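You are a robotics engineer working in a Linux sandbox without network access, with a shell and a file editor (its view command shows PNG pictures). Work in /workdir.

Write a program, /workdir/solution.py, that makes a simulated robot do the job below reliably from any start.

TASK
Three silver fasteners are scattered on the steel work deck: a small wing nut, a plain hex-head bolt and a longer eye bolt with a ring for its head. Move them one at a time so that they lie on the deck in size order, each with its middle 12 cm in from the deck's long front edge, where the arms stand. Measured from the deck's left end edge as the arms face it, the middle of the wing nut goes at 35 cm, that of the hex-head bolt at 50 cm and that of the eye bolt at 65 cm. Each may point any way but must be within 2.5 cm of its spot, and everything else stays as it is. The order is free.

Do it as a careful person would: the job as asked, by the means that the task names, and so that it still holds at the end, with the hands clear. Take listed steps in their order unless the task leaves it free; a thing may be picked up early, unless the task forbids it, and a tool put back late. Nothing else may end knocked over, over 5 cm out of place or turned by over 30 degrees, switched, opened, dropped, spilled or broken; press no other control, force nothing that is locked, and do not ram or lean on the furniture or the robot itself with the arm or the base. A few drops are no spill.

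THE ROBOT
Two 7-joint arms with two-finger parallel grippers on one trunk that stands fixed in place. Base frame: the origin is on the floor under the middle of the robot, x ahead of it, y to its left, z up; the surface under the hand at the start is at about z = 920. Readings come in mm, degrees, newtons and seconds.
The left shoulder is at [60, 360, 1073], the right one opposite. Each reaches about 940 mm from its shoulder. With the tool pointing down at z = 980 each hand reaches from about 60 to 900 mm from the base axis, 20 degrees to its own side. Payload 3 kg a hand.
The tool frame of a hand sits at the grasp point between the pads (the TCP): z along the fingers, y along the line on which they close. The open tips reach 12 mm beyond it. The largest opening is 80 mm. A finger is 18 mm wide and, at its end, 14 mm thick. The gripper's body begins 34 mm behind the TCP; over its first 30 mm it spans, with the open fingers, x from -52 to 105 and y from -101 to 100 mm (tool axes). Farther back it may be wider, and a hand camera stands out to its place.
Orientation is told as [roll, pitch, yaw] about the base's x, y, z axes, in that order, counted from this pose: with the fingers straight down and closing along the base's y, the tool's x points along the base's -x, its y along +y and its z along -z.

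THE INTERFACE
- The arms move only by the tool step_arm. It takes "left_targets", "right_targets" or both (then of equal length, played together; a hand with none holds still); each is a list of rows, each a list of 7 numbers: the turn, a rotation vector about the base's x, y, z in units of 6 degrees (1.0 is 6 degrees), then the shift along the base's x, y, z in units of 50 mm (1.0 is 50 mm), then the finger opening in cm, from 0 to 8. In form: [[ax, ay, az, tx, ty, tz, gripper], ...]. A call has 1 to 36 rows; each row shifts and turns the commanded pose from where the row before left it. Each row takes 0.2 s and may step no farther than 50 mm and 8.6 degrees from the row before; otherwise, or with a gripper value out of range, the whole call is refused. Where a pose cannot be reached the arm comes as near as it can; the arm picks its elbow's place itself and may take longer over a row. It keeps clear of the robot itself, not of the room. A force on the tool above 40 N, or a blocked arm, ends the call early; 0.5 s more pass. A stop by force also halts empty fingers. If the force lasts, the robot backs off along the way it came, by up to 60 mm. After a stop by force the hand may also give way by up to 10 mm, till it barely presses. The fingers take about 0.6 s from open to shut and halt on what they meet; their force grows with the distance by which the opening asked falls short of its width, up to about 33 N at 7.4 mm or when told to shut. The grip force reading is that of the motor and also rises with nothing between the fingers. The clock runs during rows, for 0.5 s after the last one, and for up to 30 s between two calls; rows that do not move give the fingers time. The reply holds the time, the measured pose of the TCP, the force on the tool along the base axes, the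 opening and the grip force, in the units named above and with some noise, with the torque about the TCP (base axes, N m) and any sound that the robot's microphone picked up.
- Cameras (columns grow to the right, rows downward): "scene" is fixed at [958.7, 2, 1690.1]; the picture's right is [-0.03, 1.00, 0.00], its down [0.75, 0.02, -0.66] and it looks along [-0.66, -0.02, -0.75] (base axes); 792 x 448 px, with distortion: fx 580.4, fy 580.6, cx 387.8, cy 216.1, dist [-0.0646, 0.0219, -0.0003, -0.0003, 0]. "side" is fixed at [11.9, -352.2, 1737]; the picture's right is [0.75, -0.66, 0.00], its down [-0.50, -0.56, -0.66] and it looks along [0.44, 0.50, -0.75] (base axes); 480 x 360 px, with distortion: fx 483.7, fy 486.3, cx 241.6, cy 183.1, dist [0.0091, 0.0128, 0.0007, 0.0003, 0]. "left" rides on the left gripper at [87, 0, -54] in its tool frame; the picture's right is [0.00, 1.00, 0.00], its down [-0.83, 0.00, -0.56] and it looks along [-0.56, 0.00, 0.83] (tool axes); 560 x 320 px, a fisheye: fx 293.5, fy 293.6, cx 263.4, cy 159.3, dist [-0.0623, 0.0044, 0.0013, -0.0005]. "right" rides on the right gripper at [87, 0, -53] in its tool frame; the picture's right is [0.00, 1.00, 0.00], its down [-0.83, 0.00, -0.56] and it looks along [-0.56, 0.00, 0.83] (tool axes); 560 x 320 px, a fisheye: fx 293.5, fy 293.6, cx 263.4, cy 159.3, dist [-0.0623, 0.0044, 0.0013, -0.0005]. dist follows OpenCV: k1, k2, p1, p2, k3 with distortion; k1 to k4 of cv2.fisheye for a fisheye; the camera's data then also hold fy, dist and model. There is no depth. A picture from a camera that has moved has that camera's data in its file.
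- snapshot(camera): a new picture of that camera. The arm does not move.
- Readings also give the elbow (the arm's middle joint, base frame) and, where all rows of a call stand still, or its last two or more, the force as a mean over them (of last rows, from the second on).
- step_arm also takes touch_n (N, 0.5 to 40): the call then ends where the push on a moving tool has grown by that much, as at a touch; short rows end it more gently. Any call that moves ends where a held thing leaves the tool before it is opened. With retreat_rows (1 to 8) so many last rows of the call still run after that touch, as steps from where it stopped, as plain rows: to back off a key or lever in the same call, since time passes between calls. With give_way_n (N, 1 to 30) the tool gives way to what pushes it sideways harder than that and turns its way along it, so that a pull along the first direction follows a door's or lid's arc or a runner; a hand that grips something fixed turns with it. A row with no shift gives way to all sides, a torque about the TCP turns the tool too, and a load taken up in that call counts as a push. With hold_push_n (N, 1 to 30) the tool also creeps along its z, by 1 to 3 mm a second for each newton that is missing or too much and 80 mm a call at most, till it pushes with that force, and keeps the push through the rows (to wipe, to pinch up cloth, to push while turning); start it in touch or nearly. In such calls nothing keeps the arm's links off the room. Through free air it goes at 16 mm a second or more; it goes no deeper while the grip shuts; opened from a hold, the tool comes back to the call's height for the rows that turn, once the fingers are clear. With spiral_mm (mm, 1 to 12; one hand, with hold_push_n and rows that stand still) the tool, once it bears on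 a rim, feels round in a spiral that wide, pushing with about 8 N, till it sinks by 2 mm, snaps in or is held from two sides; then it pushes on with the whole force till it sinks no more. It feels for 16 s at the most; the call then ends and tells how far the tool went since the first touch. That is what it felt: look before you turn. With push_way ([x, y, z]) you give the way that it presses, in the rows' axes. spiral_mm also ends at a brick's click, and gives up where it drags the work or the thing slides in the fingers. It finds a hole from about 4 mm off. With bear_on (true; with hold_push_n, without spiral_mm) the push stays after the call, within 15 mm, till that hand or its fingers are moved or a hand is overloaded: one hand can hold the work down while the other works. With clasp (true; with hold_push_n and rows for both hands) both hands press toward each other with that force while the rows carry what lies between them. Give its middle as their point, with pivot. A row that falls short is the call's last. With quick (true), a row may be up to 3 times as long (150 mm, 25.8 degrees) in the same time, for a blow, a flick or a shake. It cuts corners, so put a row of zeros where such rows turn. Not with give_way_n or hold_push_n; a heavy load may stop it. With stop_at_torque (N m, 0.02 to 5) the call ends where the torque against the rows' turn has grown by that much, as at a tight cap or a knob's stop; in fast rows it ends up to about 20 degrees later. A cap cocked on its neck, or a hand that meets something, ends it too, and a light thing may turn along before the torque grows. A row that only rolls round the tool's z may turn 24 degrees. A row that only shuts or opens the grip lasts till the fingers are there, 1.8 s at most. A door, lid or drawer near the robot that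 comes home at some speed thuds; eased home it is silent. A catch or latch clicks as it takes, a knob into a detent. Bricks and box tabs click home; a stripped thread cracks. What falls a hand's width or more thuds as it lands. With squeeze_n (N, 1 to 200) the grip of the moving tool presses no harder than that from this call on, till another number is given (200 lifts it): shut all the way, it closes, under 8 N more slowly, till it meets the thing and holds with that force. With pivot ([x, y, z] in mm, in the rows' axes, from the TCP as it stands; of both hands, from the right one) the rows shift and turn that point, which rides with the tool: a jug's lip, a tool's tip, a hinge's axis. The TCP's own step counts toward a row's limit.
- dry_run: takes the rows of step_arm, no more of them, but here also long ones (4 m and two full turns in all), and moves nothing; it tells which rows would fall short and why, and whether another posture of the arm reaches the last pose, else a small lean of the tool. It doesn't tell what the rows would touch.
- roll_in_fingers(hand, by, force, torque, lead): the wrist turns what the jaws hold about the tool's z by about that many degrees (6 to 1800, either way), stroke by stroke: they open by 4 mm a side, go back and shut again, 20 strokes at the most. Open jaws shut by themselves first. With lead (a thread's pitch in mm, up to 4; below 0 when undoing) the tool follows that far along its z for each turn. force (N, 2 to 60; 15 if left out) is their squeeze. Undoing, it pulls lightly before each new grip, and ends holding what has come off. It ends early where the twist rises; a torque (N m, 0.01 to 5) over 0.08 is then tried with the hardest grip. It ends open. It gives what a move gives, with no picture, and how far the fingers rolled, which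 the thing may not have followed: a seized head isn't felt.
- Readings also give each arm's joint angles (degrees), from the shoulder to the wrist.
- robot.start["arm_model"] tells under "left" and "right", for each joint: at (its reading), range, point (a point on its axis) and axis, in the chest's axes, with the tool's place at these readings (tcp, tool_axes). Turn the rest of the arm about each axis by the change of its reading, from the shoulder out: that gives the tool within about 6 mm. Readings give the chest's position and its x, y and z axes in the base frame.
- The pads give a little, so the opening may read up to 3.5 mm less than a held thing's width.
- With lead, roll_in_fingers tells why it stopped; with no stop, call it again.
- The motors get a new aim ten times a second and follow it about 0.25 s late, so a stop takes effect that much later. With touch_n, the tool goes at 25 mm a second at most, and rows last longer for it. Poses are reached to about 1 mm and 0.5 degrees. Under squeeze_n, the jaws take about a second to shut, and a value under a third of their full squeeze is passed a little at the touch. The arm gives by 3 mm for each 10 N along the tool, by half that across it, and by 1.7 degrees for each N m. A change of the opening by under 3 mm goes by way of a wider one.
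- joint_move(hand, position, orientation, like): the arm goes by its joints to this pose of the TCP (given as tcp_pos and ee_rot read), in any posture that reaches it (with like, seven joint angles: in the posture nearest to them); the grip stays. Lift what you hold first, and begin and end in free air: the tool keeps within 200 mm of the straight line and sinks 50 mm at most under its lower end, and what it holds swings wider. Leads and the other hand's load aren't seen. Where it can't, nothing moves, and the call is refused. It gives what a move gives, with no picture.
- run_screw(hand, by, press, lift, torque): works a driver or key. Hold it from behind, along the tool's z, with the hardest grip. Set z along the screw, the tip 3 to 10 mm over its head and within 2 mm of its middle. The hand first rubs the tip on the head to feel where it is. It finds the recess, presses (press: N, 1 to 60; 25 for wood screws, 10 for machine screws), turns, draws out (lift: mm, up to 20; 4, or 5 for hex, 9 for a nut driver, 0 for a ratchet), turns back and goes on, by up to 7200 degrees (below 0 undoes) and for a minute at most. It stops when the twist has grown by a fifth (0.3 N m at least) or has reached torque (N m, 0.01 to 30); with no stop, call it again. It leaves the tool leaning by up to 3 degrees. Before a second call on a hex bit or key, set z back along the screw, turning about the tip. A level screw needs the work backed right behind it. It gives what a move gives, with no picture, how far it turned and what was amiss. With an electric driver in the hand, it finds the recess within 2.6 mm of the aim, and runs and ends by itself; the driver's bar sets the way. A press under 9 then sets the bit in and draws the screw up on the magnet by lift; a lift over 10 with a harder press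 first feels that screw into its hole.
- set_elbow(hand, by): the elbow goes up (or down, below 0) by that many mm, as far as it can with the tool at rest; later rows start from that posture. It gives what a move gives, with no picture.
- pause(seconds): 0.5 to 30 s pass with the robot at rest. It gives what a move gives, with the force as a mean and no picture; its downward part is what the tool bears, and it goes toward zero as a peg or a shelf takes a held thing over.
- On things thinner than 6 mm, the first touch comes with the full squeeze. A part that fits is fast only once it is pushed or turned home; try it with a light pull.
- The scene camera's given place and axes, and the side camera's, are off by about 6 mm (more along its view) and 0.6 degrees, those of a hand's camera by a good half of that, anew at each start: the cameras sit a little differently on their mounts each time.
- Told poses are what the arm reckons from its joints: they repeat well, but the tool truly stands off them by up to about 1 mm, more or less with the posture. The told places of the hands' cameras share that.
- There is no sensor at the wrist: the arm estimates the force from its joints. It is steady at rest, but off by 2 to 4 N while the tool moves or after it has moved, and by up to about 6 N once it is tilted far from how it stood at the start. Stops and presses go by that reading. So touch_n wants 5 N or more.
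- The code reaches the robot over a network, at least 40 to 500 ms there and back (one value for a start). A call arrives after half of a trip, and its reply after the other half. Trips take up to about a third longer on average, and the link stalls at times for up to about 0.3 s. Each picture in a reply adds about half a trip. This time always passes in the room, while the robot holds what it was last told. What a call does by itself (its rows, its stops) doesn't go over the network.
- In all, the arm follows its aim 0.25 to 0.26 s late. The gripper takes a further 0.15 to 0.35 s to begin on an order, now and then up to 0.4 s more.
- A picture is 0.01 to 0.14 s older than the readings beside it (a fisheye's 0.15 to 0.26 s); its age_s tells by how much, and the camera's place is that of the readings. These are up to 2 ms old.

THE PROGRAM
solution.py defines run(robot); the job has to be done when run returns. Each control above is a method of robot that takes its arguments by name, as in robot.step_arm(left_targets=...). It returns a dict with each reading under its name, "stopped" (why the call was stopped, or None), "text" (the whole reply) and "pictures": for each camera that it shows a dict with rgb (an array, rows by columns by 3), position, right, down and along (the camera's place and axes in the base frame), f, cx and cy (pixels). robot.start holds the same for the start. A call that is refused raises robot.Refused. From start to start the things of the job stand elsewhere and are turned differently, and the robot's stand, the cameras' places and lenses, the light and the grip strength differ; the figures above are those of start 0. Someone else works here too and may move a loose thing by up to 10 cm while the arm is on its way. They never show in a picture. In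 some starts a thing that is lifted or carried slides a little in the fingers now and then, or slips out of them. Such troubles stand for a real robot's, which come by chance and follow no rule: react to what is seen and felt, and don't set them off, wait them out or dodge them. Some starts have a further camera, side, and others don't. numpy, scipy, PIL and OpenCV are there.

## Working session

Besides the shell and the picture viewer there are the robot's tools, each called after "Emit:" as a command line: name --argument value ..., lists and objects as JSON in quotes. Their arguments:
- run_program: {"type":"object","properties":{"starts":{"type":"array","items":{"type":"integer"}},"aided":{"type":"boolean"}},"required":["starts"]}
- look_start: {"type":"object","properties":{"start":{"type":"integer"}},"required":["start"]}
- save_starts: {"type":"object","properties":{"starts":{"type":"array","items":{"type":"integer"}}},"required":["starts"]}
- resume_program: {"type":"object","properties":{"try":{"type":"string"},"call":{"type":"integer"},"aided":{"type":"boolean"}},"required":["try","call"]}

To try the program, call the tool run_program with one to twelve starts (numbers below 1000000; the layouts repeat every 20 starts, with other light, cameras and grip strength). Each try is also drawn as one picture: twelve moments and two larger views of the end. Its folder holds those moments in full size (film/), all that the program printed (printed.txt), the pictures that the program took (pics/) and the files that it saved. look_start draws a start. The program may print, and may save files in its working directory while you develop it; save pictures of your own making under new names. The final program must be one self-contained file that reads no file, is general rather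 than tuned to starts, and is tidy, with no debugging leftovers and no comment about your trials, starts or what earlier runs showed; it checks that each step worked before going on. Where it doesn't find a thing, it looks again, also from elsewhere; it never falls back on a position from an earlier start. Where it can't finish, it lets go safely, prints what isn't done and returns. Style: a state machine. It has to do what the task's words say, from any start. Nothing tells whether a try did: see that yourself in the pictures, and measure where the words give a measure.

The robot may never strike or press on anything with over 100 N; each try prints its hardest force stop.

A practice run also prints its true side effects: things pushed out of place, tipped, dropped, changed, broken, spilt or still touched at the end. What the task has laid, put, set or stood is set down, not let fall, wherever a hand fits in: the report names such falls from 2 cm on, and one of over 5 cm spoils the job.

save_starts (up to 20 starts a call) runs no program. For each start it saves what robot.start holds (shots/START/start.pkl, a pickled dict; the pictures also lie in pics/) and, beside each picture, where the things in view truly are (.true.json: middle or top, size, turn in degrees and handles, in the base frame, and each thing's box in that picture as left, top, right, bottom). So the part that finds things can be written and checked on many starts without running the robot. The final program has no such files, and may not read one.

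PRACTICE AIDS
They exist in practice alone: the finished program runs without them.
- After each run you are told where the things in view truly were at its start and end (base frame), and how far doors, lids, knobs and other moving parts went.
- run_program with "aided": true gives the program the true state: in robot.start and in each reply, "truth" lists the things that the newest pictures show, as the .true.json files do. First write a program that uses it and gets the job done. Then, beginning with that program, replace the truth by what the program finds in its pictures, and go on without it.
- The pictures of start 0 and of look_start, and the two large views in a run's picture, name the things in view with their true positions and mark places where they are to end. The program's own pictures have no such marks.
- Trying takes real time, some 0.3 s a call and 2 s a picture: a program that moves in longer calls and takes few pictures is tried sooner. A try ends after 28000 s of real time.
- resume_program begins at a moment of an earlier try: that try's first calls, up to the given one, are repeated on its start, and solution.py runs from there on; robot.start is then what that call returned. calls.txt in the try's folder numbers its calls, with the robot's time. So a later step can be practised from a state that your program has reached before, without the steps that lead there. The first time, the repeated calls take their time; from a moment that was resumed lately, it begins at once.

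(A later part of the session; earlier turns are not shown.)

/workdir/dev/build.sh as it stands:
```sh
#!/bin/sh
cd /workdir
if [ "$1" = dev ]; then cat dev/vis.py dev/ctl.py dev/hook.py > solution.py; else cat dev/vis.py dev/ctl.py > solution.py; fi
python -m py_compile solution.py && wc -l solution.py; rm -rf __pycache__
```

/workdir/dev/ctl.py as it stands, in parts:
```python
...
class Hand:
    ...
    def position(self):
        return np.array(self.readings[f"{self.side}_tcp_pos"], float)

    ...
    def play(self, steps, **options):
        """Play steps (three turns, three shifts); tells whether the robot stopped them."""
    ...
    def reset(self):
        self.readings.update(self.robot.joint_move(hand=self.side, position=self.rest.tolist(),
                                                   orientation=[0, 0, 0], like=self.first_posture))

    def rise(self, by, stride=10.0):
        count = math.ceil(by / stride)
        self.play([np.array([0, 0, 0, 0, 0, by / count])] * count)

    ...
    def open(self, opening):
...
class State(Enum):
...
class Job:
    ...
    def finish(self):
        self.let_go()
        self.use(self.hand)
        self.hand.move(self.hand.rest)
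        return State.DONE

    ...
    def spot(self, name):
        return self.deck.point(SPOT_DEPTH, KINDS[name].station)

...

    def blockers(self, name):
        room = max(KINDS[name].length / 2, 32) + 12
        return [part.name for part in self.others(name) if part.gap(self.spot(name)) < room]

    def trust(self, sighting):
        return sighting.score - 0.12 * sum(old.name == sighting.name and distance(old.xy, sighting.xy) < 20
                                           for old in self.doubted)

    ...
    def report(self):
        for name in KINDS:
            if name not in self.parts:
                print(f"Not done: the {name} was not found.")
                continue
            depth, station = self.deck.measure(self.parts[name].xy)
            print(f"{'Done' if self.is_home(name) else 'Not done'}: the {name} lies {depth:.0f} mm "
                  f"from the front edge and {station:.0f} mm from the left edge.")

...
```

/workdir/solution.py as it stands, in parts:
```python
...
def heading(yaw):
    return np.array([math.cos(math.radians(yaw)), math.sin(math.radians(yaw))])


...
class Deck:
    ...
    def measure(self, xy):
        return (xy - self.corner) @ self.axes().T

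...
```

Emit:
run_program --starts '[3,5,14,17]' --aided true

```text
start 3: the program ran to its end; ended at 461 s after 213 calls; force stops 0; side effects: none; picture: runs/008_start3/film.png
truly, at the start (base frame, mm): wing nut middle [423.0, -117.0, 930.0], turned -90.0 degrees; steel deck top [720.0, -150.0, 920.0], turned -90.0 degrees; bolt middle [540.0, 286.0, 929.0], turned -90.0 degrees; eye bolt middle [575.0, 111.0, 924.0], turned -90.0 degrees; aluminium offcut middle [665.0, -150.0, 923.0], turned -110.0 degrees; aluminium offcut middle [675.0, -235.0, 923.0], turned -60.0 degrees; aluminium offcut middle [715.0, -160.0, 923.0], turned -85.0 degrees; aluminium test panel middle [740.0, 40.0, 931.0], turned -87.0 degrees; gas nozzle middle [791.0, -212.0, 932.0], turned -132.0 degrees; pliers middle [672.0, -372.0, 928.0], turned -85.0 degrees; wire brush middle [690.0, 350.0, 940.0], turned -82.0 degrees; torch trigger middle [813.0, -369.0, 935.0], slid to -0.0 (shut 0.0, open 5.0); welding torch middle [804.0, -347.0, 933.0], turned -132.0 degrees; scouring pad middle [810.0, 340.0, 925.0], turned -78.0 degrees
truly, at the end (base frame, mm): wing nut middle [495.0, 247.0, 925.0], turned -53.0 degrees; steel deck top [720.0, -150.0, 920.0], turned -90.0 degrees; bolt middle [488.0, 93.0, 929.0], turned -115.0 degrees; eye bolt middle [487.0, -53.0, 924.0], turned -68.0 degrees; pliers middle [672.0, -372.0, 928.0], turned -85.0 degrees; wire brush middle [690.0, 350.0, 940.0], turned -82.0 degrees
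truly, parts that move: torch trigger slides from 0 (shut) to 5 (open) mm: -0 at the start, -0 to -0 on the way, -0 at the end
case 0
The wing nut slipped out of the fingers.
The eye bolt slipped out of the fingers.
Done: the wing nut lies 21 mm from the front edge and 250 mm from the left edge.
Done: the hex bolt lies 20 mm from the front edge and 420 mm from the left edge.
Done: the eye bolt lies 25 mm from the front edge and 780 mm from the left edge.
-- job
Done: the wing nut lies 121 mm from the front edge and 350 mm from the left edge.
Done: the hex bolt lies 119 mm from the front edge and 500 mm from the left edge.
Done: the eye bolt lies 118 mm from the front edge and 649 mm from the left edge.

start 5: the program ran to its end; ended at 365 s after 201 calls; force stops 0; side effects: none; picture: runs/008_start5/film.png
truly, at the start (base frame, mm): wing nut middle [487.0, -163.0, 930.0], turned -90.0 degrees; steel deck top [670.0, -200.0, 920.0], turned -90.0 degrees; bolt middle [477.0, 194.0, 929.0], turned -90.0 degrees; eye bolt middle [548.0, 107.0, 924.0], turned -90.0 degrees; wire brush middle [640.0, 300.0, 940.0], turned -82.0 degrees; aluminium offcut middle [615.0, -200.0, 923.0], turned -110.0 degrees; aluminium offcut middle [665.0, -210.0, 923.0], turned -85.0 degrees; aluminium offcut middle [625.0, -285.0, 923.0], turned -60.0 degrees; gas nozzle middle [741.0, -262.0, 932.0], turned -132.0 degrees; aluminium test panel middle [690.0, -10.0, 931.0], turned -87.0 degrees; pliers middle [622.0, -422.0, 928.0], turned -85.0 degrees; scouring pad middle [760.0, 290.0, 925.0], turned -78.0 degrees; torch trigger middle [763.0, -419.0, 935.0], slid to -0.0 (shut 0.0, open 5.0); welding torch middle [754.0, -397.0, 933.0], turned -132.0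 degrees; sponge middle [830.0, 410.0, 936.0]; nozzle reamer middle [914.0, -234.0, 929.0], turned -86.0 degrees
truly, at the end (base frame, mm): wing nut middle [438.0, 198.0, 930.0], turned -116.0 degrees; steel deck top [670.0, -200.0, 920.0], turned -90.0 degrees; bolt middle [438.0, 49.0, 929.0], turned -68.0 degrees; eye bolt middle [437.0, -100.0, 924.0], turned -112.0 degrees; pliers middle [622.0, -422.0, 928.0], turned -85.0 degrees; aluminium offcut middle [625.0, -285.0, 923.0], turned -60.0 degrees; wire brush middle [640.0, 300.0, 940.0], turned -82.0 degrees
truly, parts that move: torch trigger slides from 0 (shut) to 5 (open) mm: -0 at the start, -0 to -0 on the way, -0 at the end
case 1
The eye bolt slipped out of the fingers.
The eye bolt slipped out of the fingers.
Done: the wing nut lies 21 mm from the front edge and 800 mm from the left edge.
Done: the hex bolt lies 24 mm from the front edge and 627 mm from the left edge.
Done: the eye bolt lies 25 mm from the front edge and 281 mm from the left edge.
-- job
Done: the wing nut lies 118 mm from the front edge and 351 mm from the left edge.
Done: the hex bolt lies 120 mm from the front edge and 500 mm from the left edge.
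Done: the eye bolt lies 119 mm from the front edge and 653 mm from the left edge.

start 14: the program ran to its end; ended at 442 s after 233 calls; force stops 0; side effects: none; picture: runs/008_start14/film.png
truly, at the start (base frame, mm): wing nut middle [412.0, -191.0, 930.0], turned -90.0 degrees; steel deck top [720.0, -200.0, 920.0], turned -90.0 degrees; bolt middle [528.0, 218.0, 929.0], turned -90.0 degrees; eye bolt middle [612.0, -36.0, 924.0], turned -90.0 degrees; wire brush middle [690.0, 300.0, 940.0], turned -82.0 degrees; aluminium offcut middle [665.0, -200.0, 923.0], turned -110.0 degrees; aluminium offcut middle [715.0, -210.0, 923.0], turned -85.0 degrees; aluminium offcut middle [675.0, -285.0, 923.0], turned -60.0 degrees; scouring pad middle [810.0, 290.0, 925.0], turned -78.0 degrees; gas nozzle middle [791.0, -262.0, 932.0], turned -132.0 degrees; aluminium test panel middle [740.0, -10.0, 931.0], turned -87.0 degrees; pliers middle [672.0, -422.0, 928.0], turned -85.0 degrees; sponge middle [880.0, 410.0, 936.0]; torch trigger middle [813.0, -419.0, 935.0], slid to -0.0 (shut 0.0, open 5.0); welding torch middle [804.0, -397.0, 933.0], turned -132.0 degrees; spray bottle middle [1000.0, 220.0, 1055.0], turned 70.0 degrees
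truly, at the end (base frame, mm): wing nut middle [486.0, 202.0, 930.0], turned -88.0 degrees; steel deck top [720.0, -200.0, 920.0], turned -90.0 degrees; bolt middle [485.0, 52.0, 929.0], turned -91.0 degrees; eye bolt middle [485.0, -92.0, 924.0], turned -88.0 degrees; pliers middle [672.0, -422.0, 928.0], turned -85.0 degrees; aluminium offcut middle [675.0, -285.0, 923.0], turned -60.0 degrees
truly, parts that move: torch trigger slides from 0 (shut) to 5 (open) mm: -0 at the start, -0 to -0 on the way, -0 at the end
case 2
The wing nut slipped out of the fingers.
Done: the wing nut lies 189 mm from the front edge and 800 mm from the left edge.
Done: the hex bolt lies 122 mm from the front edge and 348 mm from the left edge.
Done: the eye bolt lies 200 mm from the front edge and 622 mm from the left edge.
-- job
The wing nut slipped out of the fingers.
Something is under the wing nut.
The wing nut slipped out of the fingers.
The eye bolt slipped out of the fingers.
Done: the wing nut lies 121 mm from the front edge and 349 mm from the left edge.
Done: the hex bolt lies 123 mm from the front edge and 499 mm from the left edge.
Done: the eye bolt lies 120 mm from the front edge and 651 mm from the left edge.

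start 17: the program ran to its end; ended at 205 s after 112 calls; force stops 0; side effects: none; picture: runs/008_start17/film.png
truly, at the start (base frame, mm): wing nut middle [457.0, -174.0, 930.0], turned -90.0 degrees; steel deck top [720.0, -150.0, 920.0], turned -90.0 degrees; bolt middle [578.0, 124.0, 929.0], turned -90.0 degrees; eye bolt middle [606.0, -16.0, 924.0], turned -90.0 degrees; wire brush middle [690.0, 350.0, 940.0], turned -82.0 degrees; aluminium offcut middle [665.0, -150.0, 923.0], turned -110.0 degrees; aluminium offcut middle [715.0, -160.0, 923.0], turned -85.0 degrees; aluminium offcut middle [675.0, -235.0, 923.0], turned -60.0 degrees; scouring pad middle [810.0, 340.0, 925.0], turned -78.0 degrees; gas nozzle middle [791.0, -212.0, 932.0], turned -132.0 degrees; aluminium test panel middle [740.0, 40.0, 931.0], turned -87.0 degrees; pliers middle [672.0, -372.0, 928.0], turned -85.0 degrees; sponge middle [880.0, 460.0, 936.0]; torch trigger middle [813.0, -369.0, 935.0], slid to -0.0 (shut 0.0, open 5.0); welding torch middle [804.0, -347.0, 933.0], turned -132.0 degrees
truly, at the end (base frame, mm): wing nut middle [487.0, 250.0, 930.0], turned -91.0 degrees; steel deck top [720.0, -150.0, 920.0], turned -90.0 degrees; bolt middle [486.0, 101.0, 929.0], turned -91.0 degrees; eye bolt middle [486.0, -48.0, 924.0], turned -90.0 degrees; pliers middle [672.0, -372.0, 928.0], turned -85.0 degrees; wire brush middle [690.0, 350.0, 940.0], turned -82.0 degrees
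truly, parts that move: torch trigger slides from 0 (shut) to 5 (open) mm: -0 at the start, -0 to -0 on the way, -0 at the end
case 3
-- job
Fault: row 1 steps farther than a row can; nothing moved
Fault: injected
Fault: the right hand did not get to [1000.  180. 1200.]
Done: the wing nut lies 120 mm from the front edge and 350 mm from the left edge.
Done: the hex bolt lies 119 mm from the front edge and 499 mm from the left edge.
Done: the eye bolt lies 120 mm from the front edge and 650 mm from the left edge.
```

```bash
cd /workdir; dev/build.sh && sed -n '345,760p' solution.py | sed -n '/^class Hand/,/def spot/p' | head -330; awk 'length>115' solution.py | wc -l; python -m pyflakes solution.py 2>&1 | head -3
```

```text
823 solution.py
class Hand:
    """One arm with its gripper and its camera."""

    TIP = 12.4              # the fingertips reach this far beyond the TCP
    EASY_REACH = 760.0      # from the shoulder, seen from above
    MOST_ROWS = 36

    def __init__(self, robot, readings, side):
        self.robot, self.readings, self.side = robot, readings, side
        outward = 1 if side == "left" else -1
        self.shoulder = np.array([60.0, 360.0 * outward])
        self.rest = np.array([380.0, 520.0 * outward, 1150.0])
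        self.easy_yaw = -60.0 * outward
        self.first_posture = readings[f"{side}_joint angles"]
        self.opening = 80.0

    @property
    def position(self):
        return np.array(self.readings[f"{self.side}_tcp_pos"], float)

    @property
    def angles(self):
        return np.array(self.readings[f"{self.side}_ee_rot"], float)

    @property
    def width(self):
        return self.readings[f"{self.side}_gripper_width"]

    @property
    def loaded(self):
        return self.opening == 0 and self.width > 3

    def stretch(self, *places):
        return max(distance(xy, self.shoulder) for xy in places)

    def yaw_along(self, axis):
        """The yaw that sets the pads along an axis, well inside the wrist's range."""
        middle = self.easy_yaw + np.clip(self.angles[2] - self.easy_yaw, -12, 12)
        return middle + (axis - middle + 90) % 180 - 90

    def play(self, steps, **options):
        """Play steps (three turns, three shifts); tells whether the robot stopped them."""
        rows = [[*(step[:3] / 6).tolist(), *(step[3:] / 50).tolist(), self.opening / 10] for step in steps]
        for first in range(0, len(rows), self.MOST_ROWS):
            reply = self.robot.step_arm(**{f"{self.side}_targets": rows[first:first + self.MOST_ROWS]}, **options)
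            self.readings.update(reply)
            if reply["stopped"]:
                return True
        return False

    def move(self, position, pitch=0.0, yaw=0.0, stride=40.0):
        """Go straight to a pose and settle there; ends early if the load is lost."""
        angles, loaded = np.array([0.0, pitch, yaw]), self.loaded
        for _ in range(3):
            shift = position - self.position
            count = math.ceil(max(np.linalg.norm(shift) / stride, np.abs(angles - self.angles).sum() / 8, 1))
            way = Rotation.from_euler("xyz", np.linspace(self.angles, angles, count + 1), degrees=True)
            turns = (way[1:] * way[:-1].inv()).as_rotvec(degrees=True)
            stopped = self.play([*(np.append(turn, shift / count) for turn in turns), np.zeros(6)])
            arrived = distance(self.position, position) < 2.5 and distance(self.angles, angles) < 2.5
            if arrived or (loaded and not self.loaded):
                return
            if stopped:
                break
        raise Stuck(f"the {self.side} hand did not get to {np.round(position)}")

    def reset(self):
        self.readings.update(self.robot.joint_move(hand=self.side, position=self.rest.tolist(),
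                                                   orientation=[0, 0, 0], like=self.first_posture))

    def rise(self, by, stride=10.0):
        count = math.ceil(by / stride)
        self.play([np.array([0, 0, 0, 0, 0, by / count])] * count)

    def touch_down(self, surface, doubt=5.0):
        """Sink ever more slowly toward a surface; gives the fingertips' height over it at the touch.

        Gives None if nothing is met. After a touch the tool eases off, so that the fingers move freely.
        """
        heights = [self.position[2] - self.TIP - surface]
        while heights[-1] > -doubt:
            over = heights[-1] - doubt
            heights.append(heights[-1] - (5 if over > 22 else 2 if over > 1 else 1))
        if not self.play([np.array([0, 0, 0, 0, 0, dz]) for dz in np.diff(heights)], touch_n=6):
            return None
        met = self.position[2] - self.TIP - surface
        self.rise(0.8)
        return met

    def shut(self):
        self.opening = 0.0
        self.play([np.zeros(6)])

    def open(self, opening):
        self.opening = opening
        for _ in range(3):
            self.play([np.zeros(6)])
            if self.width > opening - 4:
                return
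            self.rise(1.0)
        raise Stuck(f"the {self.side} hand did not open")

    def picture(self):
        return self.robot.snapshot(camera=self.side)["pictures"][self.side]


# ---------------------------------------------------------------- the job

class State(Enum):
    FIND_FRONT = auto()
    FIND_CORNER = auto()
    SURVEY = auto()
    FEEL_DECK = auto()
    CHOOSE = auto()
    AIM = auto()
    GRASP = auto()
    CARRY = auto()
    SET_DOWN = auto()
    SLIPPED = auto()
    VERIFY = auto()
    RECOVER = auto()
    FINISH = auto()
    DONE = auto()


class Job:
    """The state machine: each state is the method of its name, which returns the next state."""

    HIGH, HOVER, LOW = 250.0, 110.0, 65.0   # heights of the TCP over the deck for looking
    LIFT = 35.0                             # how high a fastener is carried
    LIKELY, SURE = 0.38, 0.58               # scores of sightings
    MOST_TRIES, MOST_SEARCHES = 24, 3       # for each fastener
    MOST_FAULTS = 5

    def __init__(self, robot):
        self.robot = robot
        readings = dict(robot.start)
        self.left, self.right = self.hands = [Hand(robot, readings, side) for side in ("left", "right")]
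        self.hand = self.left
        self.height, self.felt = 920.0, False
        self.front = self.deck = None
        self.parts = {}         # the newest sighting of each fastener whose place is known
        self.doubted = []       # sightings that a closer look or the fingers did not bear out
        self.lost_at = None
        self.name = self.target = None
        self.hold, self.diverted = 0.0, False
        self.tries, self.misses, self.layings, self.searches = Counter(), Counter(), Counter(), Counter()
        self.faults = 0
        self.verified = False

    def run(self):
        state = State.FIND_FRONT
        while state is not State.DONE:
            try:
                state = getattr(self, state.name.lower())()
            except (Stuck, self.robot.Refused) as fault:
                print(f"Fault: {fault}")
                self.faults += 1
                if state is State.FINISH:
                    break
                state = State.RECOVER if self.faults < self.MOST_FAULTS else State.FINISH
        self.report()

    # ------------------------------------------------------------ states

    def find_front(self):
        """Look at the front edge with both hands, from over the deck and from before it."""
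        for x in (450, 370, 570):
            self.front = find_front_edge([self.view_from(hand, (x + ahead, y), self.HIGH + 20, pitch)
                                          for hand, y in ((self.right, -200), (self.left, 250))
                                          for ahead, pitch in ((40, 42), (-50, 15))])
            if self.front:
                return State.FIND_CORNER
        print("The deck's front edge was not found.")
        return State.FINISH

    def find_corner(self):
        """Follow the front edge to the left till two views agree on the deck's end."""
        views = []
        for leftward in (420, 540, 660, 300, 180):
            views.append(self.view_from(self.left, self.front.point(80, -leftward), self.HIGH - 20, 10))
            self.deck = find_left_edge(views[-2:], self.front)
            if self.deck:
                return State.SURVEY
        print("The deck's left edge was not found.")
        return State.FINISH

    def survey(self):
        """Look for the fasteners whose places aren't known."""
        missing, seen, best = self.missing(), list(self.parts.values()), {}

        def all_found(score):
            return all(name in best and self.trust(best[name]) > score for name in missing)

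        for sweep in self.sweeps():
            for xy, height in sweep:
                view = self.view_from(self.nearest_hand(xy), xy, height, pitch=5)
                seen = distinct(seen + view.fasteners(self.deck, xy + 70 * heading(self.deck.yaw), 200))
                best = {s.name: s for s in sorted(seen, key=self.trust)
                        if s.name in missing and s.score > self.LIKELY}
                if all_found(self.SURE):
                    break
            if all_found(self.LIKELY):
                break
        self.parts.update(best)
        self.searches.update(self.missing())
        return State.CHOOSE

    def feel_deck(self):
        """Measure the deck's height with the fingertips at a bare place."""
        xy = self.free_place(self.deck.point(SPOT_DEPTH, KINDS["hex bolt"].station))
        self.use(self.nearest_hand(xy))
        self.hand.opening = 30.0
        self.hand.move(np.append(xy, self.height + self.HOVER))
        met = self.hand.touch_down(self.height, doubt=15)
        self.withdraw()
        if met is None:
            raise Stuck("the deck was not felt")
        self.height, self.felt = self.height + met, True
        return State.CHOOSE

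    def choose(self):
        """Settle which fastener goes where next, and by which hand."""
        if self.missing():
            return State.SURVEY
        waiting = [name for name in sorted(self.parts, key=lambda name: self.misses[name])
                   if not self.is_home(name) and self.tries[name] < self.MOST_TRIES]
        ready = [name for name in waiting if not self.blockers(name)]
        in_the_way = [other for name in waiting for other in self.blockers(name) if other in waiting]
        if not ready and not in_the_way:
            return State.FINISH if self.verified else State.VERIFY
        if not self.felt:
            return State.FEEL_DECK
        self.name = (ready or in_the_way)[0]
        xy, self.target = self.parts[self.name].xy, self.spot(self.name)
        if not ready or self.nearest_hand(xy, self.target).stretch(xy, self.target) > Hand.EASY_REACH:
            self.target = self.free_place(self.target, self.name)
        self.use(self.nearest_hand(xy, self.target))
        self.tries[self.name] += 1
        return State.AIM

    def aim(self):
        """Come down over the fastener till a close look finds it where the fingers will close."""
        kind, misses = KINDS[self.name], self.misses[self.name]
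        self.hold = kind.holds[misses % len(kind.holds)]
        self.hand.opening = kind.opening - (7 if misses % 4 == 3 else 0)
        for height in (self.HOVER, self.LOW, self.LOW, self.LOW):
            before = self.parts[self.name]
            now = self.look_at(self.name, height, self.hold)
            if not now or self.is_home(self.name):
                break
            aligned = abs(heading(now.yaw) @ heading(before.yaw)) > 0.96
            if height == self.LOW and aligned and distance(now.xy, before.xy) < 7:
                return State.GRASP
        self.withdraw()
        return State.CHOOSE

    def grasp(self):
        """Sink to the deck round the fastener and lift it if the fingers shut on its thickness."""
        kind, hand = KINDS[self.name], self.hand
        self.verified = self.diverted = False
        self.go_over(self.parts[self.name], self.LOW, self.hold)
        met = hand.touch_down(self.height)
        self.felt = met is not None
        if self.felt and met < 3:
            hand.shut()
            if kind.held[0] < hand.width < kind.held[1]:
                hand.rise(self.LIFT)
                return State.CARRY if hand.loaded else State.SLIPPED
            hand.open(kind.opening)
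        print(f"The fingers missed the {self.name}.")
        self.misses[self.name] += 1
        self.doubted.append(self.forget(self.name))
        self.withdraw()
        return State.SURVEY

    def carry(self):
        """Take the fastener over its target, round the others."""
        hand = self.hand
        height, yaw = hand.position[2], hand.angles[2]
        for xy in self.route(hand.position[:2], self.target + self.hold * heading(self.parts[self.name].yaw)):
            hand.move(np.append(xy, height), yaw=yaw, stride=25)
            if not hand.loaded:
                return State.SLIPPED
        return State.SET_DOWN

    def set_down(self):
        """Lower the fastener till it bears, let go and see where it lies."""
        hand, part = self.hand, self.parts[self.name]
        met = hand.touch_down(self.height)
        if not hand.loaded:
            return State.SLIPPED
        if met is not None and met > 5 and not self.diverted:
            print(f"Something is under the {self.name}.")
            self.parts, self.diverted = {self.name: part}, True
            self.target = self.free_place(self.target, self.name, keep_off=[self.target])
            hand.rise(self.LIFT / 2)
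            return State.CARRY
        hand.open(KINDS[self.name].opening)
        self.withdraw()
        self.layings[self.name] += 1
        part.xy = self.target
        self.look_at(self.name, self.HOVER)
        return State.CHOOSE

    def slipped(self):
        """Open the fingers while they are low, then look for what they lost."""
        print(f"The {self.name} slipped out of the fingers.")
        self.forget(self.name)
        self.hand.open(KINDS[self.name].opening)
        self.withdraw()
        return State.SURVEY

    def verify(self):
        """Look at every fastener once more."""
        for name in [name for name in KINDS if name in self.parts]:
            self.use(self.nearest_hand(self.parts[name].xy))
            self.look_at(name, self.HOVER)
        self.verified = True
        return State.CHOOSE

    def recover(self):
        """Get the working arm back into its first posture."""
        self.let_go()
        self.hand.reset()
        return State.CHOOSE if self.deck else State.FIND_FRONT

    def finish(self):
        self.let_go()
        self.use(self.hand)
0
python3.13: No module named pyflakes
```

```bash
cd /workdir && python - <<'E'
s=open('dev/ctl.py').read()
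s=s.replace('''    def rise(self, by, stride=10.0):
        count = math.ceil(by / stride)
        self.play([np.array([0, 0, 0, 0, 0, by / count])] * count)
''','''    def rise(self, by, stride=10.0, aside=(0.0, 0.0)):
        count = math.ceil(by / stride)
        self.play([np.array([0, 0, 0, *aside, by]) / count] * count)
''')
s=s.replace('''                hand.rise(self.LIFT)
                return State.CARRY''','''                inward = max(self.EDGE_ROOM - self.deck.measure(hand.position[:2])[0], 0)
                hand.rise(self.LIFT, aside=inward * heading(self.deck.yaw))
                return State.CARRY''')
s=s.replace('''    LIKELY, SURE =''','''    EDGE_ROOM = 60.0                        # and how far, at least, from the front edge
    LIKELY, SURE =''')
s=s.replace('''print(f"Not done: the {name} was not found.")''','''print(f"Not done: the place of the {name} is not known.")''')
s=s.replace('''    def reset(self):
''','''    def reset(self):
        """Go to the resting place by the joints, in about the posture the arm began in."""
''')
s=s.replace('''    def finish(self):
''','''    def finish(self):
        """Leave both hands empty and at rest."""
''')
s=s.replace('''    def blockers(self, name):
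''','''    def blockers(self, name):
        """The other fasteners that leave no room for this one and the fingers on its spot."""
''')
s=s.replace('''    def trust(self, sighting):
''','''    def trust(self, sighting):
        """A sighting's score, less for each time that it was not borne out at that place."""
''')
open('dev/ctl.py','w').write(s)
E
dev/build.sh; md5sum solution.py; grep -nE "pickle|open\(|truth|trial|start [0-9]" solution.py
```

```text
829 solution.py
dde98070c0d2b853a6675a5dea4edc42  solution.py
451:    def open(self, opening):
629:            hand.open(kind.opening)
658:        hand.open(KINDS[self.name].opening)
669:        self.hand.open(KINDS[self.name].opening)
823:            self.hand.open(KINDS[self.name].opening)
```

Emit:
run_program --starts '[36,37,38,39,40,41,42,43,44,45,46,47]'

```text
start 36: the program ran to its end; ended at 198 s after 92 calls; force stops 0; side effects: none; picture: runs/009_start36/film.png
truly, at the start (base frame, mm): wing nut middle [478.0, -53.0, 930.0], turned -90.0 degrees; steel deck top [720.0, -200.0, 920.0], turned -90.0 degrees; bolt middle [559.0, 259.0, 929.0], turned -90.0 degrees; eye bolt middle [599.0, 134.0, 924.0], turned -90.0 degrees; aluminium offcut middle [665.0, -200.0, 923.0], turned -110.0 degrees; aluminium offcut middle [715.0, -210.0, 923.0], turned -85.0 degrees; aluminium offcut middle [675.0, -285.0, 923.0], turned -60.0 degrees; gas nozzle middle [791.0, -262.0, 932.0], turned -132.0 degrees; aluminium test panel middle [740.0, -10.0, 931.0], turned -87.0 degrees; wire brush middle [690.0, 300.0, 940.0], turned -82.0 degrees; pliers middle [672.0, -422.0, 928.0], turned -85.0 degrees; torch trigger middle [813.0, -419.0, 935.0], slid to -0.0 (shut 0.0, open 5.0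); welding torch middle [804.0, -397.0, 933.0], turned -132.0 degrees; scouring pad middle [810.0, 290.0, 925.0], turned -78.0 degrees; nozzle reamer middle [964.0, -234.0, 929.0], turned -86.0 degrees; aluminium test panel middle [950.0, 10.0, 931.0], turned -94.0 degrees
truly, at the end (base frame, mm): wing nut middle [489.0, 196.0, 930.0], turned -92.0 degrees; steel deck top [720.0, -200.0, 920.0], turned -90.0 degrees; bolt middle [489.0, 49.0, 929.0], turned -91.0 degrees; eye bolt middle [489.0, -102.0, 924.0], turned -90.0 degrees; pliers middle [672.0, -422.0, 928.0], turned -85.0 degrees; aluminium offcut middle [675.0, -285.0, 923.0], turned -60.0 degrees
truly, parts that move: torch trigger slides from 0 (shut) to 5 (open) mm: -0 at the start, -0 to -0 on the way, -0 at the end
The eye bolt slipped out of the fingers.
Done: the wing nut lies 119 mm from the front edge and 350 mm from the left edge.
Done: the hex bolt lies 119 mm from the front edge and 497 mm from the left edge.
Done: the eye bolt lies 127 mm from the front edge and 652 mm from the left edge.

start 37: the program ran to its end; ended at 214 s after 100 calls; force stops 0; side effects: none; picture: runs/009_start37/film.png
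truly, at the start (base frame, mm): wing nut middle [457.0, -174.0, 930.0], turned -90.0 degrees; steel deck top [720.0, -150.0, 920.0], turned -90.0 degrees; bolt middle [578.0, 124.0, 929.0], turned -90.0 degrees; eye bolt middle [606.0, -16.0, 924.0], turned -90.0 degrees; wire brush middle [690.0, 350.0, 940.0], turned -82.0 degrees; aluminium offcut middle [665.0, -150.0, 923.0], turned -110.0 degrees; aluminium offcut middle [675.0, -235.0, 923.0], turned -60.0 degrees; aluminium offcut middle [715.0, -160.0, 923.0], turned -85.0 degrees; scouring pad middle [810.0, 340.0, 925.0], turned -78.0 degrees; pliers middle [672.0, -372.0, 928.0], turned -85.0 degrees; aluminium test panel middle [740.0, 40.0, 931.0], turned -87.0 degrees; gas nozzle middle [791.0, -211.0, 932.0], turned -132.0 degrees; sponge middle [880.0, 460.0, 936.0]; torch trigger middle [813.0, -369.0, 935.0], slid to -0.0 (shut 0.0, open 5.0)
truly, at the end (base frame, mm): wing nut middle [486.0, 250.0, 930.0], turned -92.0 degrees; steel deck top [720.0, -150.0, 920.0], turned -90.0 degrees; bolt middle [486.0, 102.0, 929.0], turned -91.0 degrees; eye bolt middle [485.0, -43.0, 924.0], turned -85.0 degrees; pliers middle [672.0, -372.0, 928.0], turned -85.0 degrees; wire brush middle [690.0, 350.0, 940.0], turned -82.0 degrees
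truly, parts that move: torch trigger slides from 0 (shut) to 5 (open) mm: -0 at the start, -0 to -0 on the way, -0 at the end
The eye bolt slipped out of the fingers.
Done: the wing nut lies 122 mm from the front edge and 350 mm from the left edge.
Done: the hex bolt lies 123 mm from the front edge and 498 mm from the left edge.
Done: the eye bolt lies 118 mm from the front edge and 649 mm from the left edge.

start 38: the program ran to its end; ended at 283 s after 157 calls; force stops 0; side effects: none; picture: runs/009_start38/film.png
truly, at the start (base frame, mm): wing nut middle [527.0, -81.0, 930.0], turned -90.0 degrees; steel deck top [670.0, -200.0, 920.0], turned -90.0 degrees; bolt middle [368.0, 228.0, 929.0], turned -90.0 degrees; eye bolt middle [501.0, -6.0, 924.0], turned -90.0 degrees; aluminium offcut middle [615.0, -200.0, 923.0], turned -110.0 degrees; aluminium offcut middle [625.0, -285.0, 923.0], turned -60.0 degrees; aluminium offcut middle [665.0, -210.0, 923.0], turned -85.0 degrees; wire brush middle [640.0, 300.0, 940.0], turned -82.0 degrees; gas nozzle middle [741.0, -262.0, 932.0], turned -132.0 degrees; pliers middle [622.0, -422.0, 928.0], turned -85.0 degrees; aluminium test panel middle [690.0, -10.0, 931.0], turned -87.0 degrees; scouring pad middle [760.0, 290.0, 925.0], turned -78.0 degrees; torch trigger middle [763.0, -419.0, 935.0], slid to -0.0 (shut 0.0, open 5.0); welding torch middle [754.0, -397.0, 933.0], turned -132.0 degrees; sponge middle [830.0, 410.0, 936.0]; nozzle reamer middle [914.0, -234.0, 929.0], turned -86.0 degrees
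truly, at the end (base frame, mm): wing nut middle [441.0, 191.0, 930.0], turned -94.0 degrees; steel deck top [670.0, -200.0, 920.0], turned -90.0 degrees; bolt middle [439.0, 42.0, 926.0], turned -105.0 degrees; eye bolt middle [439.0, -105.0, 924.0], turned -110.0 degrees; pliers middle [622.0, -422.0, 928.0], turned -85.0 degrees; aluminium offcut middle [625.0, -285.0, 923.0], turned -60.0 degrees; wire brush middle [640.0, 300.0, 940.0], turned -82.0 degrees
truly, parts that move: torch trigger slides from 0 (shut) to 5 (open) mm: -0 at the start, -0 to -0 on the way, -0 at the end; spray bottle trigger turns from 0 (shut) to 20 (open) degrees: -0 at the start, -0 to -0 on the way, -0 at the end
The wing nut slipped out of the fingers.
The eye bolt slipped out of the fingers.
The hex bolt slipped out of the fingers.
The eye bolt slipped out of the fingers.
The eye bolt slipped out of the fingers.
Done: the wing nut lies 117 mm from the front edge and 350 mm from the left edge.
Done: the hex bolt lies 117 mm from the front edge and 500 mm from the left edge.
Done: the eye bolt lies 125 mm from the front edge and 651 mm from the left edge.

start 39: the program ran to its end; ended at 161 s after 85 calls; force stops 0; side effects: none; picture: runs/009_start39/film.png
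truly, at the start (base frame, mm): wing nut middle [530.0, -295.0, 930.0], turned -90.0 degrees; steel deck top [720.0, -250.0, 920.0], turned -90.0 degrees; bolt middle [428.0, 54.0, 929.0], turned -90.0 degrees; eye bolt middle [622.0, -30.0, 924.0], turned -90.0 degrees; aluminium offcut middle [665.0, -250.0, 923.0], turned -110.0 degrees; wire brush middle [690.0, 250.0, 940.0], turned -82.0 degrees; aluminium offcut middle [675.0, -335.0, 923.0], turned -60.0 degrees; aluminium offcut middle [715.0, -260.0, 923.0], turned -85.0 degrees; pliers middle [672.0, -472.0, 928.0], turned -85.0 degrees; aluminium test panel middle [740.0, -60.0, 931.0], turned -87.0 degrees; gas nozzle middle [791.0, -312.0, 932.0], turned -132.0 degrees; scouring pad middle [810.0, 240.0, 925.0], turned -78.0 degrees; torch trigger middle [813.0, -469.0, 935.0], slid to -0.0 (shut 0.0, open 5.0); sponge middle [880.0, 360.0, 936.0]; welding torch middle [804.0, -447.0, 933.0], turned -132.0 degrees
truly, at the end (base frame, mm): wing nut middle [488.0, 153.0, 930.0], turned -89.0 degrees; steel deck top [720.0, -250.0, 920.0], turned -90.0 degrees; bolt middle [488.0, 1.0, 929.0], turned -92.0 degrees; eye bolt middle [488.0, -149.0, 924.0], turned -90.0 degrees; pliers middle [672.0, -472.0, 928.0], turned -85.0 degrees; aluminium offcut middle [675.0, -335.0, 923.0], turned -60.0 degrees
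truly, parts that move: torch trigger slides from 0 (shut) to 5 (open) mm: -0 at the start, -0 to -0 on the way, -0 at the end
Done: the wing nut lies 121 mm from the front edge and 349 mm from the left edge.
Done: the hex bolt lies 120 mm from the front edge and 500 mm from the left edge.
Done: the eye bolt lies 120 mm from the front edge and 652 mm from the left edge.

start 40: the program ran to its end; ended at 187 s after 87 calls; force stops 0; side effects: none; picture: runs/009_start40/film.png
truly, at the start (base frame, mm): wing nut middle [433.0, -123.0, 930.0], turned -90.0 degrees; steel deck top [720.0, -200.0, 920.0], turned -90.0 degrees; bolt middle [395.0, 62.0, 929.0], turned -90.0 degrees; eye bolt middle [587.0, -21.0, 924.0], turned -90.0 degrees; wire brush middle [690.0, 300.0, 940.0], turned -82.0 degrees; aluminium offcut middle [665.0, -200.0, 923.0], turned -110.0 degrees; aluminium offcut middle [715.0, -210.0, 923.0], turned -85.0 degrees; aluminium offcut middle [675.0, -285.0, 923.0], turned -60.0 degrees; scouring pad middle [810.0, 290.0, 925.0], turned -78.0 degrees; gas nozzle middle [791.0, -262.0, 932.0], turned -132.0 degrees; aluminium test panel middle [740.0, -10.0, 931.0], turned -87.0 degrees; pliers middle [672.0, -422.0, 928.0], turned -85.0 degrees; sponge middle [880.0, 410.0, 936.0]; spray bottle middle [1000.0, 220.0, 1055.0], turned 70.0 degrees; torch trigger middle [813.0, -419.0, 935.0], slid to -0.0 (shut 0.0, open 5.0); welding torch middle [804.0, -397.0, 933.0], turned -132.0 degrees
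truly, at the end (base frame, mm): wing nut middle [485.0, 200.0, 930.0], turned -89.0 degrees; steel deck top [720.0, -200.0, 920.0], turned -90.0 degrees; bolt middle [485.0, 51.0, 929.0], turned -91.0 degrees; eye bolt middle [486.0, -92.0, 924.0], turned -90.0 degrees; pliers middle [672.0, -422.0, 928.0], turned -85.0 degrees; aluminium offcut middle [675.0, -285.0, 923.0], turned -60.0 degrees
truly, parts that move: torch trigger slides from 0 (shut) to 5 (open) mm: -0 at the start, -0 to -0 on the way, -0 at the end
Done: the wing nut lies 120 mm from the front edge and 350 mm from the left edge.
Done: the hex bolt lies 120 mm from the front edge and 500 mm from the left edge.
Done: the eye bolt lies 123 mm from the front edge and 648 mm from the left edge.

start 41: the program ran to its end; ended at 166 s after 89 calls; force stops 0; side effects: none; picture: runs/009_start41/film.png
truly, at the start (base frame, mm): wing nut middle [560.0, -140.0, 930.0], turned -90.0 degrees; steel deck top [670.0, -200.0, 920.0], turned -90.0 degrees; bolt middle [371.0, 231.0, 929.0], turned -90.0 degrees; eye bolt middle [521.0, 64.0, 924.0], turned -90.0 degrees; aluminium offcut middle [665.0, -210.0, 923.0], turned -85.0 degrees; aluminium offcut middle [615.0, -200.0, 923.0], turned -110.0 degrees; gas nozzle middle [741.0, -262.0, 932.0], turned -132.0 degrees; aluminium offcut middle [625.0, -285.0, 923.0], turned -60.0 degrees; wire brush middle [640.0, 300.0, 940.0], turned -82.0 degrees; aluminium test panel middle [690.0, -10.0, 931.0], turned -87.0 degrees; pliers middle [622.0, -422.0, 928.0], turned -85.0 degrees; torch trigger middle [763.0, -419.0, 935.0], slid to -0.0 (shut 0.0, open 5.0); welding torch middle [754.0, -397.0, 933.0], turned -132.0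 degrees; nozzle reamer middle [914.0, -234.0, 929.0], turned -86.0 degrees; scouring pad middle [760.0, 290.0, 925.0], turned -78.0 degrees; aluminium test panel middle [900.0, 10.0, 931.0], turned -94.0 degrees
truly, at the end (base frame, mm): wing nut middle [438.0, 203.0, 930.0], turned -88.0 degrees; steel deck top [670.0, -200.0, 920.0], turned -90.0 degrees; bolt middle [438.0, 46.0, 929.0], turned -91.0 degrees; eye bolt middle [437.0, -105.0, 924.0], turned -90.0 degrees; pliers middle [622.0, -422.0, 928.0], turned -85.0 degrees; aluminium offcut middle [625.0, -285.0, 923.0], turned -60.0 degrees; wire brush middle [640.0, 300.0, 940.0], turned -82.0 degrees
truly, parts that move: torch trigger slides from 0 (shut) to 5 (open) mm: -0 at the start, -0 to -0 on the way, -0 at the end
Done: the wing nut lies 118 mm from the front edge and 342 mm from the left edge.
Done: the hex bolt lies 119 mm from the front edge and 499 mm from the left edge.
Done: the eye bolt lies 124 mm from the front edge and 657 mm from the left edge.

start 42: the program ran to its end; ended at 161 s after 85 calls; force stops 0; side effects: none; picture: runs/009_start42/film.png
truly, at the start (base frame, mm): wing nut middle [440.0, -129.0, 930.0], turned -90.0 degrees; steel deck top [720.0, -150.0, 920.0], turned -90.0 degrees; bolt middle [523.0, 297.0, 929.0], turned -90.0 degrees; eye bolt middle [412.0, 137.0, 924.0], turned -90.0 degrees; wire brush middle [690.0, 350.0, 940.0], turned -82.0 degrees; aluminium offcut middle [665.0, -150.0, 923.0], turned -110.0 degrees; aluminium offcut middle [675.0, -235.0, 923.0], turned -60.0 degrees; aluminium offcut middle [715.0, -160.0, 923.0], turned -85.0 degrees; scouring pad middle [810.0, 340.0, 925.0], turned -78.0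 degrees; aluminium test panel middle [740.0, 40.0, 931.0], turned -87.0 degrees; pliers middle [672.0, -372.0, 928.0], turned -85.0 degrees; gas nozzle middle [791.0, -212.0, 932.0], turned -132.0 degrees; sponge middle [880.0, 460.0, 936.0]
truly, at the end (base frame, mm): wing nut middle [484.0, 246.0, 930.0], turned -92.0 degrees; steel deck top [720.0, -150.0, 920.0], turned -90.0 degrees; bolt middle [484.0, 96.0, 929.0], turned -89.0 degrees; eye bolt middle [486.0, -53.0, 924.0], turned -90.0 degrees; pliers middle [672.0, -372.0, 928.0], turned -85.0 degrees; wire brush middle [690.0, 350.0, 940.0], turned -82.0 degrees
truly, parts that move: torch trigger slides from 0 (shut) to 5 (open) mm: -0 at the start, -0 to -0 on the way, -0 at the end
The wing nut slipped out of the fingers.
Done: the wing nut lies 121 mm from the front edge and 349 mm from the left edge.
Done: the hex bolt lies 121 mm from the front edge and 499 mm from the left edge.
Done: the eye bolt lies 122 mm from the front edge and 654 mm from the left edge.

start 43: the program ran to its end; ended at 179 s after 85 calls; force stops 0; side effects: none; picture: runs/009_start43/film.png
truly, at the start (base frame, mm): wing nut middle [423.0, -117.0, 930.0], turned -90.0 degrees; steel deck top [720.0, -150.0, 920.0], turned -90.0 degrees; bolt middle [540.0, 286.0, 929.0], turned -90.0 degrees; eye bolt middle [575.0, 111.0, 924.0], turned -90.0 degrees; aluminium offcut middle [665.0, -150.0, 923.0], turned -110.0 degrees; aluminium offcut middle [715.0, -160.0, 923.0], turned -85.0 degrees; aluminium offcut middle [675.0, -235.0, 923.0], turned -60.0 degrees; wire brush middle [690.0, 350.0, 940.0], turned -82.0 degrees; aluminium test panel middle [740.0, 40.0, 931.0], turned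 -87.0 degrees; gas nozzle middle [791.0, -211.0, 932.0], turned -132.0 degrees; pliers middle [672.0, -372.0, 928.0], turned -85.0 degrees; scouring pad middle [810.0, 340.0, 925.0], turned -78.0 degrees; torch trigger middle [813.0, -369.0, 935.0], slid to -0.0 (shut 0.0, open 5.0); sponge middle [880.0, 460.0, 936.0]; welding torch middle [804.0, -346.0, 933.0], turned -132.0 degrees
truly, at the end (base frame, mm): wing nut middle [486.0, 242.0, 930.0], turned -93.0 degrees; steel deck top [720.0, -150.0, 920.0], turned -90.0 degrees; bolt middle [486.0, 95.0, 929.0], turned -92.0 degrees; eye bolt middle [485.0, -54.0, 924.0], turned -90.0 degrees; pliers middle [672.0, -372.0, 928.0], turned -85.0 degrees; wire brush middle [690.0, 350.0, 940.0], turned -82.0 degrees
truly, parts that move: torch trigger slides from 0 (shut) to 5 (open) mm: -0 at the start, -0 to -0 on the way, -0 at the end
Done: the wing nut lies 117 mm from the front edge and 352 mm from the left edge.
Done: the hex bolt lies 117 mm from the front edge and 500 mm from the left edge.
Done: the eye bolt lies 115 mm from the front edge and 652 mm from the left edge.

start 44: the program ran to its end; ended at 177 s after 95 calls; force stops 0; side effects: none; picture: runs/009_start44/film.png
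truly, at the start (base frame, mm): wing nut middle [551.0, -29.0, 930.0], turned -90.0 degrees; steel deck top [770.0, -250.0, 920.0], turned -90.0 degrees; bolt middle [678.0, 221.0, 929.0], turned -90.0 degrees; eye bolt middle [670.0, -5.0, 924.0], turned -90.0 degrees; wire brush middle [740.0, 250.0, 940.0], turned -82.0 degrees; scouring pad middle [860.0, 240.0, 925.0], turned -78.0 degrees; aluminium offcut middle [715.0, -250.0, 923.0], turned -110.0 degrees; aluminium offcut middle [765.0, -260.0, 923.0], turned -85.0 degrees; aluminium test panel middle [790.0, -60.0, 931.0], turned -87.0 degrees; aluminium offcut middle [725.0, -335.0, 923.0], turned -60.0 degrees; sponge middle [930.0, 360.0, 936.0]
truly, at the end (base frame, mm): wing nut middle [535.0, 143.0, 930.0], turned -90.0 degrees; steel deck top [770.0, -250.0, 920.0], turned -90.0 degrees; bolt middle [535.0, -4.0, 929.0], turned -91.0 degrees; eye bolt middle [535.0, -146.0, 924.0], turned -94.0 degrees; pliers middle [722.0, -472.0, 928.0], turned -85.0 degrees
truly, parts that move: torch trigger slides from 0 (shut) to 5 (open) mm: -0 at the start, -0 to -0 on the way, -0 at the end
The eye bolt slipped out of the fingers.
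Done: the wing nut lies 118 mm from the front edge and 351 mm from the left edge.
Done: the hex bolt lies 124 mm from the front edge and 508 mm from the left edge.
Done: the eye bolt lies 122 mm from the front edge and 649 mm from the left edge.

start 45: the program ran to its end; ended at 221 s after 115 calls; force stops 0; side effects: none; picture: runs/009_start45/film.png
truly, at the start (base frame, mm): wing nut middle [487.0, -163.0, 930.0], turned -90.0 degrees; steel deck top [670.0, -200.0, 920.0], turned -90.0 degrees; bolt middle [477.0, 194.0, 929.0], turned -90.0 degrees; eye bolt middle [548.0, 107.0, 924.0], turned -90.0 degrees; aluminium offcut middle [625.0, -285.0, 923.0], turned -60.0 degrees; aluminium offcut middle [615.0, -200.0, 923.0], turned -110.0 degrees; aluminium offcut middle [665.0, -210.0, 923.0], turned -85.0 degrees; wire brush middle [640.0, 300.0, 940.0], turned -82.0 degrees; gas nozzle middle [741.0, -262.0, 932.0], turned -132.0 degrees; pliers middle [622.0, -422.0, 928.0], turned -85.0 degrees; torch trigger middle [763.0, -419.0, 935.0], slid to -0.0 (shut 0.0, open 5.0); welding torch middle [754.0, -397.0, 933.0], turned -132.0 degrees; aluminium test panel middle [690.0, -10.0, 931.0], turned -87.0 degrees; scouring pad middle [760.0, 290.0, 925.0], turned -78.0 degrees; nozzle reamer middle [914.0, -234.0, 929.0], turned -86.0 degrees; spray bottle trigger middle [938.0, 185.0, 1145.0], turned to -0.0 degrees (shut 0.0, open 20.0)
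truly, at the end (base frame, mm): wing nut middle [439.0, 199.0, 930.0], turned -90.0 degrees; steel deck top [670.0, -200.0, 920.0], turned -90.0 degrees; bolt middle [439.0, 46.0, 929.0], turned -89.0 degrees; eye bolt middle [439.0, -103.0, 924.0], turned -90.0 degrees; pliers middle [622.0, -422.0, 928.0], turned -85.0 degrees; aluminium offcut middle [625.0, -285.0, 923.0], turned -60.0 degrees; wire brush middle [640.0, 300.0, 940.0], turned -82.0 degrees
truly, parts that move: torch trigger slides from 0 (shut) to 5 (open) mm: -0 at the start, -0 to -0 on the way, -0 at the end; spray bottle trigger turns from 0 (shut) to 20 (open) degrees: -0 at the start, -0 to -0 on the way, -0 at the end
The eye bolt slipped out of the fingers.
Done: the wing nut lies 119 mm from the front edge and 347 mm from the left edge.
Done: the hex bolt lies 118 mm from the front edge and 501 mm from the left edge.
Done: the eye bolt lies 121 mm from the front edge and 653 mm from the left edge.

start 46: the program ran to its end; ended at 191 s after 101 calls; force stops 0; side effects: none; picture: runs/009_start46/film.png
truly, at the start (base frame, mm): wing nut middle [530.0, -138.0, 930.0], turned -90.0 degrees; steel deck top [720.0, -250.0, 920.0], turned -90.0 degrees; bolt middle [501.0, 221.0, 929.0], turned -90.0 degrees; eye bolt middle [539.0, 15.0, 924.0], turned -90.0 degrees; aluminium offcut middle [665.0, -250.0, 923.0], turned -110.0 degrees; aluminium offcut middle [715.0, -260.0, 923.0], turned -85.0 degrees; aluminium offcut middle [675.0, -335.0, 923.0], turned -60.0 degrees; wire brush middle [690.0, 250.0, 940.0], turned -82.0 degrees; gas nozzle middle [791.0, -312.0, 932.0], turned -132.0 degrees; aluminium test panel middle [740.0, -60.0, 931.0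], turned -87.0 degrees; pliers middle [672.0, -472.0, 928.0], turned -85.0 degrees; torch trigger middle [813.0, -469.0, 935.0], slid to -0.0 (shut 0.0, open 5.0); scouring pad middle [810.0, 240.0, 925.0], turned -78.0 degrees; welding torch middle [804.0, -447.0, 933.0], turned -132.0 degrees; nozzle reamer middle [964.0, -284.0, 929.0], turned -86.0 degrees
truly, at the end (base frame, mm): wing nut middle [492.0, 151.0, 930.0], turned -88.0 degrees; steel deck top [720.0, -250.0, 920.0], turned -90.0 degrees; bolt middle [489.0, 4.0, 929.0], turned -103.0 degrees; eye bolt middle [488.0, -149.0, 924.0], turned -90.0 degrees; pliers middle [672.0, -472.0, 928.0], turned -85.0 degrees; aluminium offcut middle [675.0, -335.0, 923.0], turned -60.0 degrees
truly, parts that move: torch trigger slides from 0 (shut) to 5 (open) mm: -0 at the start, -0 to -0 on the way, -0 at the end
Done: the wing nut lies 124 mm from the front edge and 351 mm from the left edge.
Done: the hex bolt lies 123 mm from the front edge and 499 mm from the left edge.
Done: the eye bolt lies 116 mm from the front edge and 651 mm from the left edge.

start 47: the program ran to its end; ended at 170 s after 87 calls; force stops 0; side effects: none; picture: runs/009_start47/film.png
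truly, at the start (base frame, mm): wing nut middle [557.0, -22.0, 930.0], turned -90.0 degrees; steel deck top [720.0, -150.0, 920.0], turned -90.0 degrees; bolt middle [551.0, 198.0, 929.0], turned -90.0 degrees; eye bolt middle [618.0, 106.0, 924.0], turned -90.0 degrees; aluminium offcut middle [665.0, -150.0, 923.0], turned -110.0 degrees; aluminium offcut middle [715.0, -160.0, 923.0], turned -85.0 degrees; aluminium test panel middle [740.0, 40.0, 931.0], turned -87.0 degrees; aluminium offcut middle [675.0, -235.0, 923.0], turned -60.0 degrees; wire brush middle [690.0, 350.0, 940.0], turned -82.0 degrees; gas nozzle middle [791.0, -212.0, 932.0], turned -132.0 degrees; pliers middle [672.0, -372.0, 928.0], turned -85.0 degrees; scouring pad middle [810.0, 340.0, 925.0], turned -78.0 degrees
truly, at the end (base frame, mm): wing nut middle [487.0, 249.0, 930.0], turned -91.0 degrees; steel deck top [720.0, -150.0, 920.0], turned -90.0 degrees; bolt middle [486.0, 101.0, 929.0], turned -91.0 degrees; eye bolt middle [487.0, -51.0, 924.0], turned -90.0 degrees; pliers middle [672.0, -372.0, 928.0], turned -85.0 degrees; wire brush middle [690.0, 350.0, 940.0], turned -82.0 degrees
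truly, parts that move: torch trigger slides from 0 (shut) to 5 (open) mm: -0 at the start, -0 to -0 on the way, -0 at the end
Done: the wing nut lies 119 mm from the front edge and 350 mm from the left edge.
Done: the hex bolt lies 119 mm from the front edge and 498 mm from the left edge.
Done: the eye bolt lies 121 mm from the front edge and 652 mm from the left edge.
```

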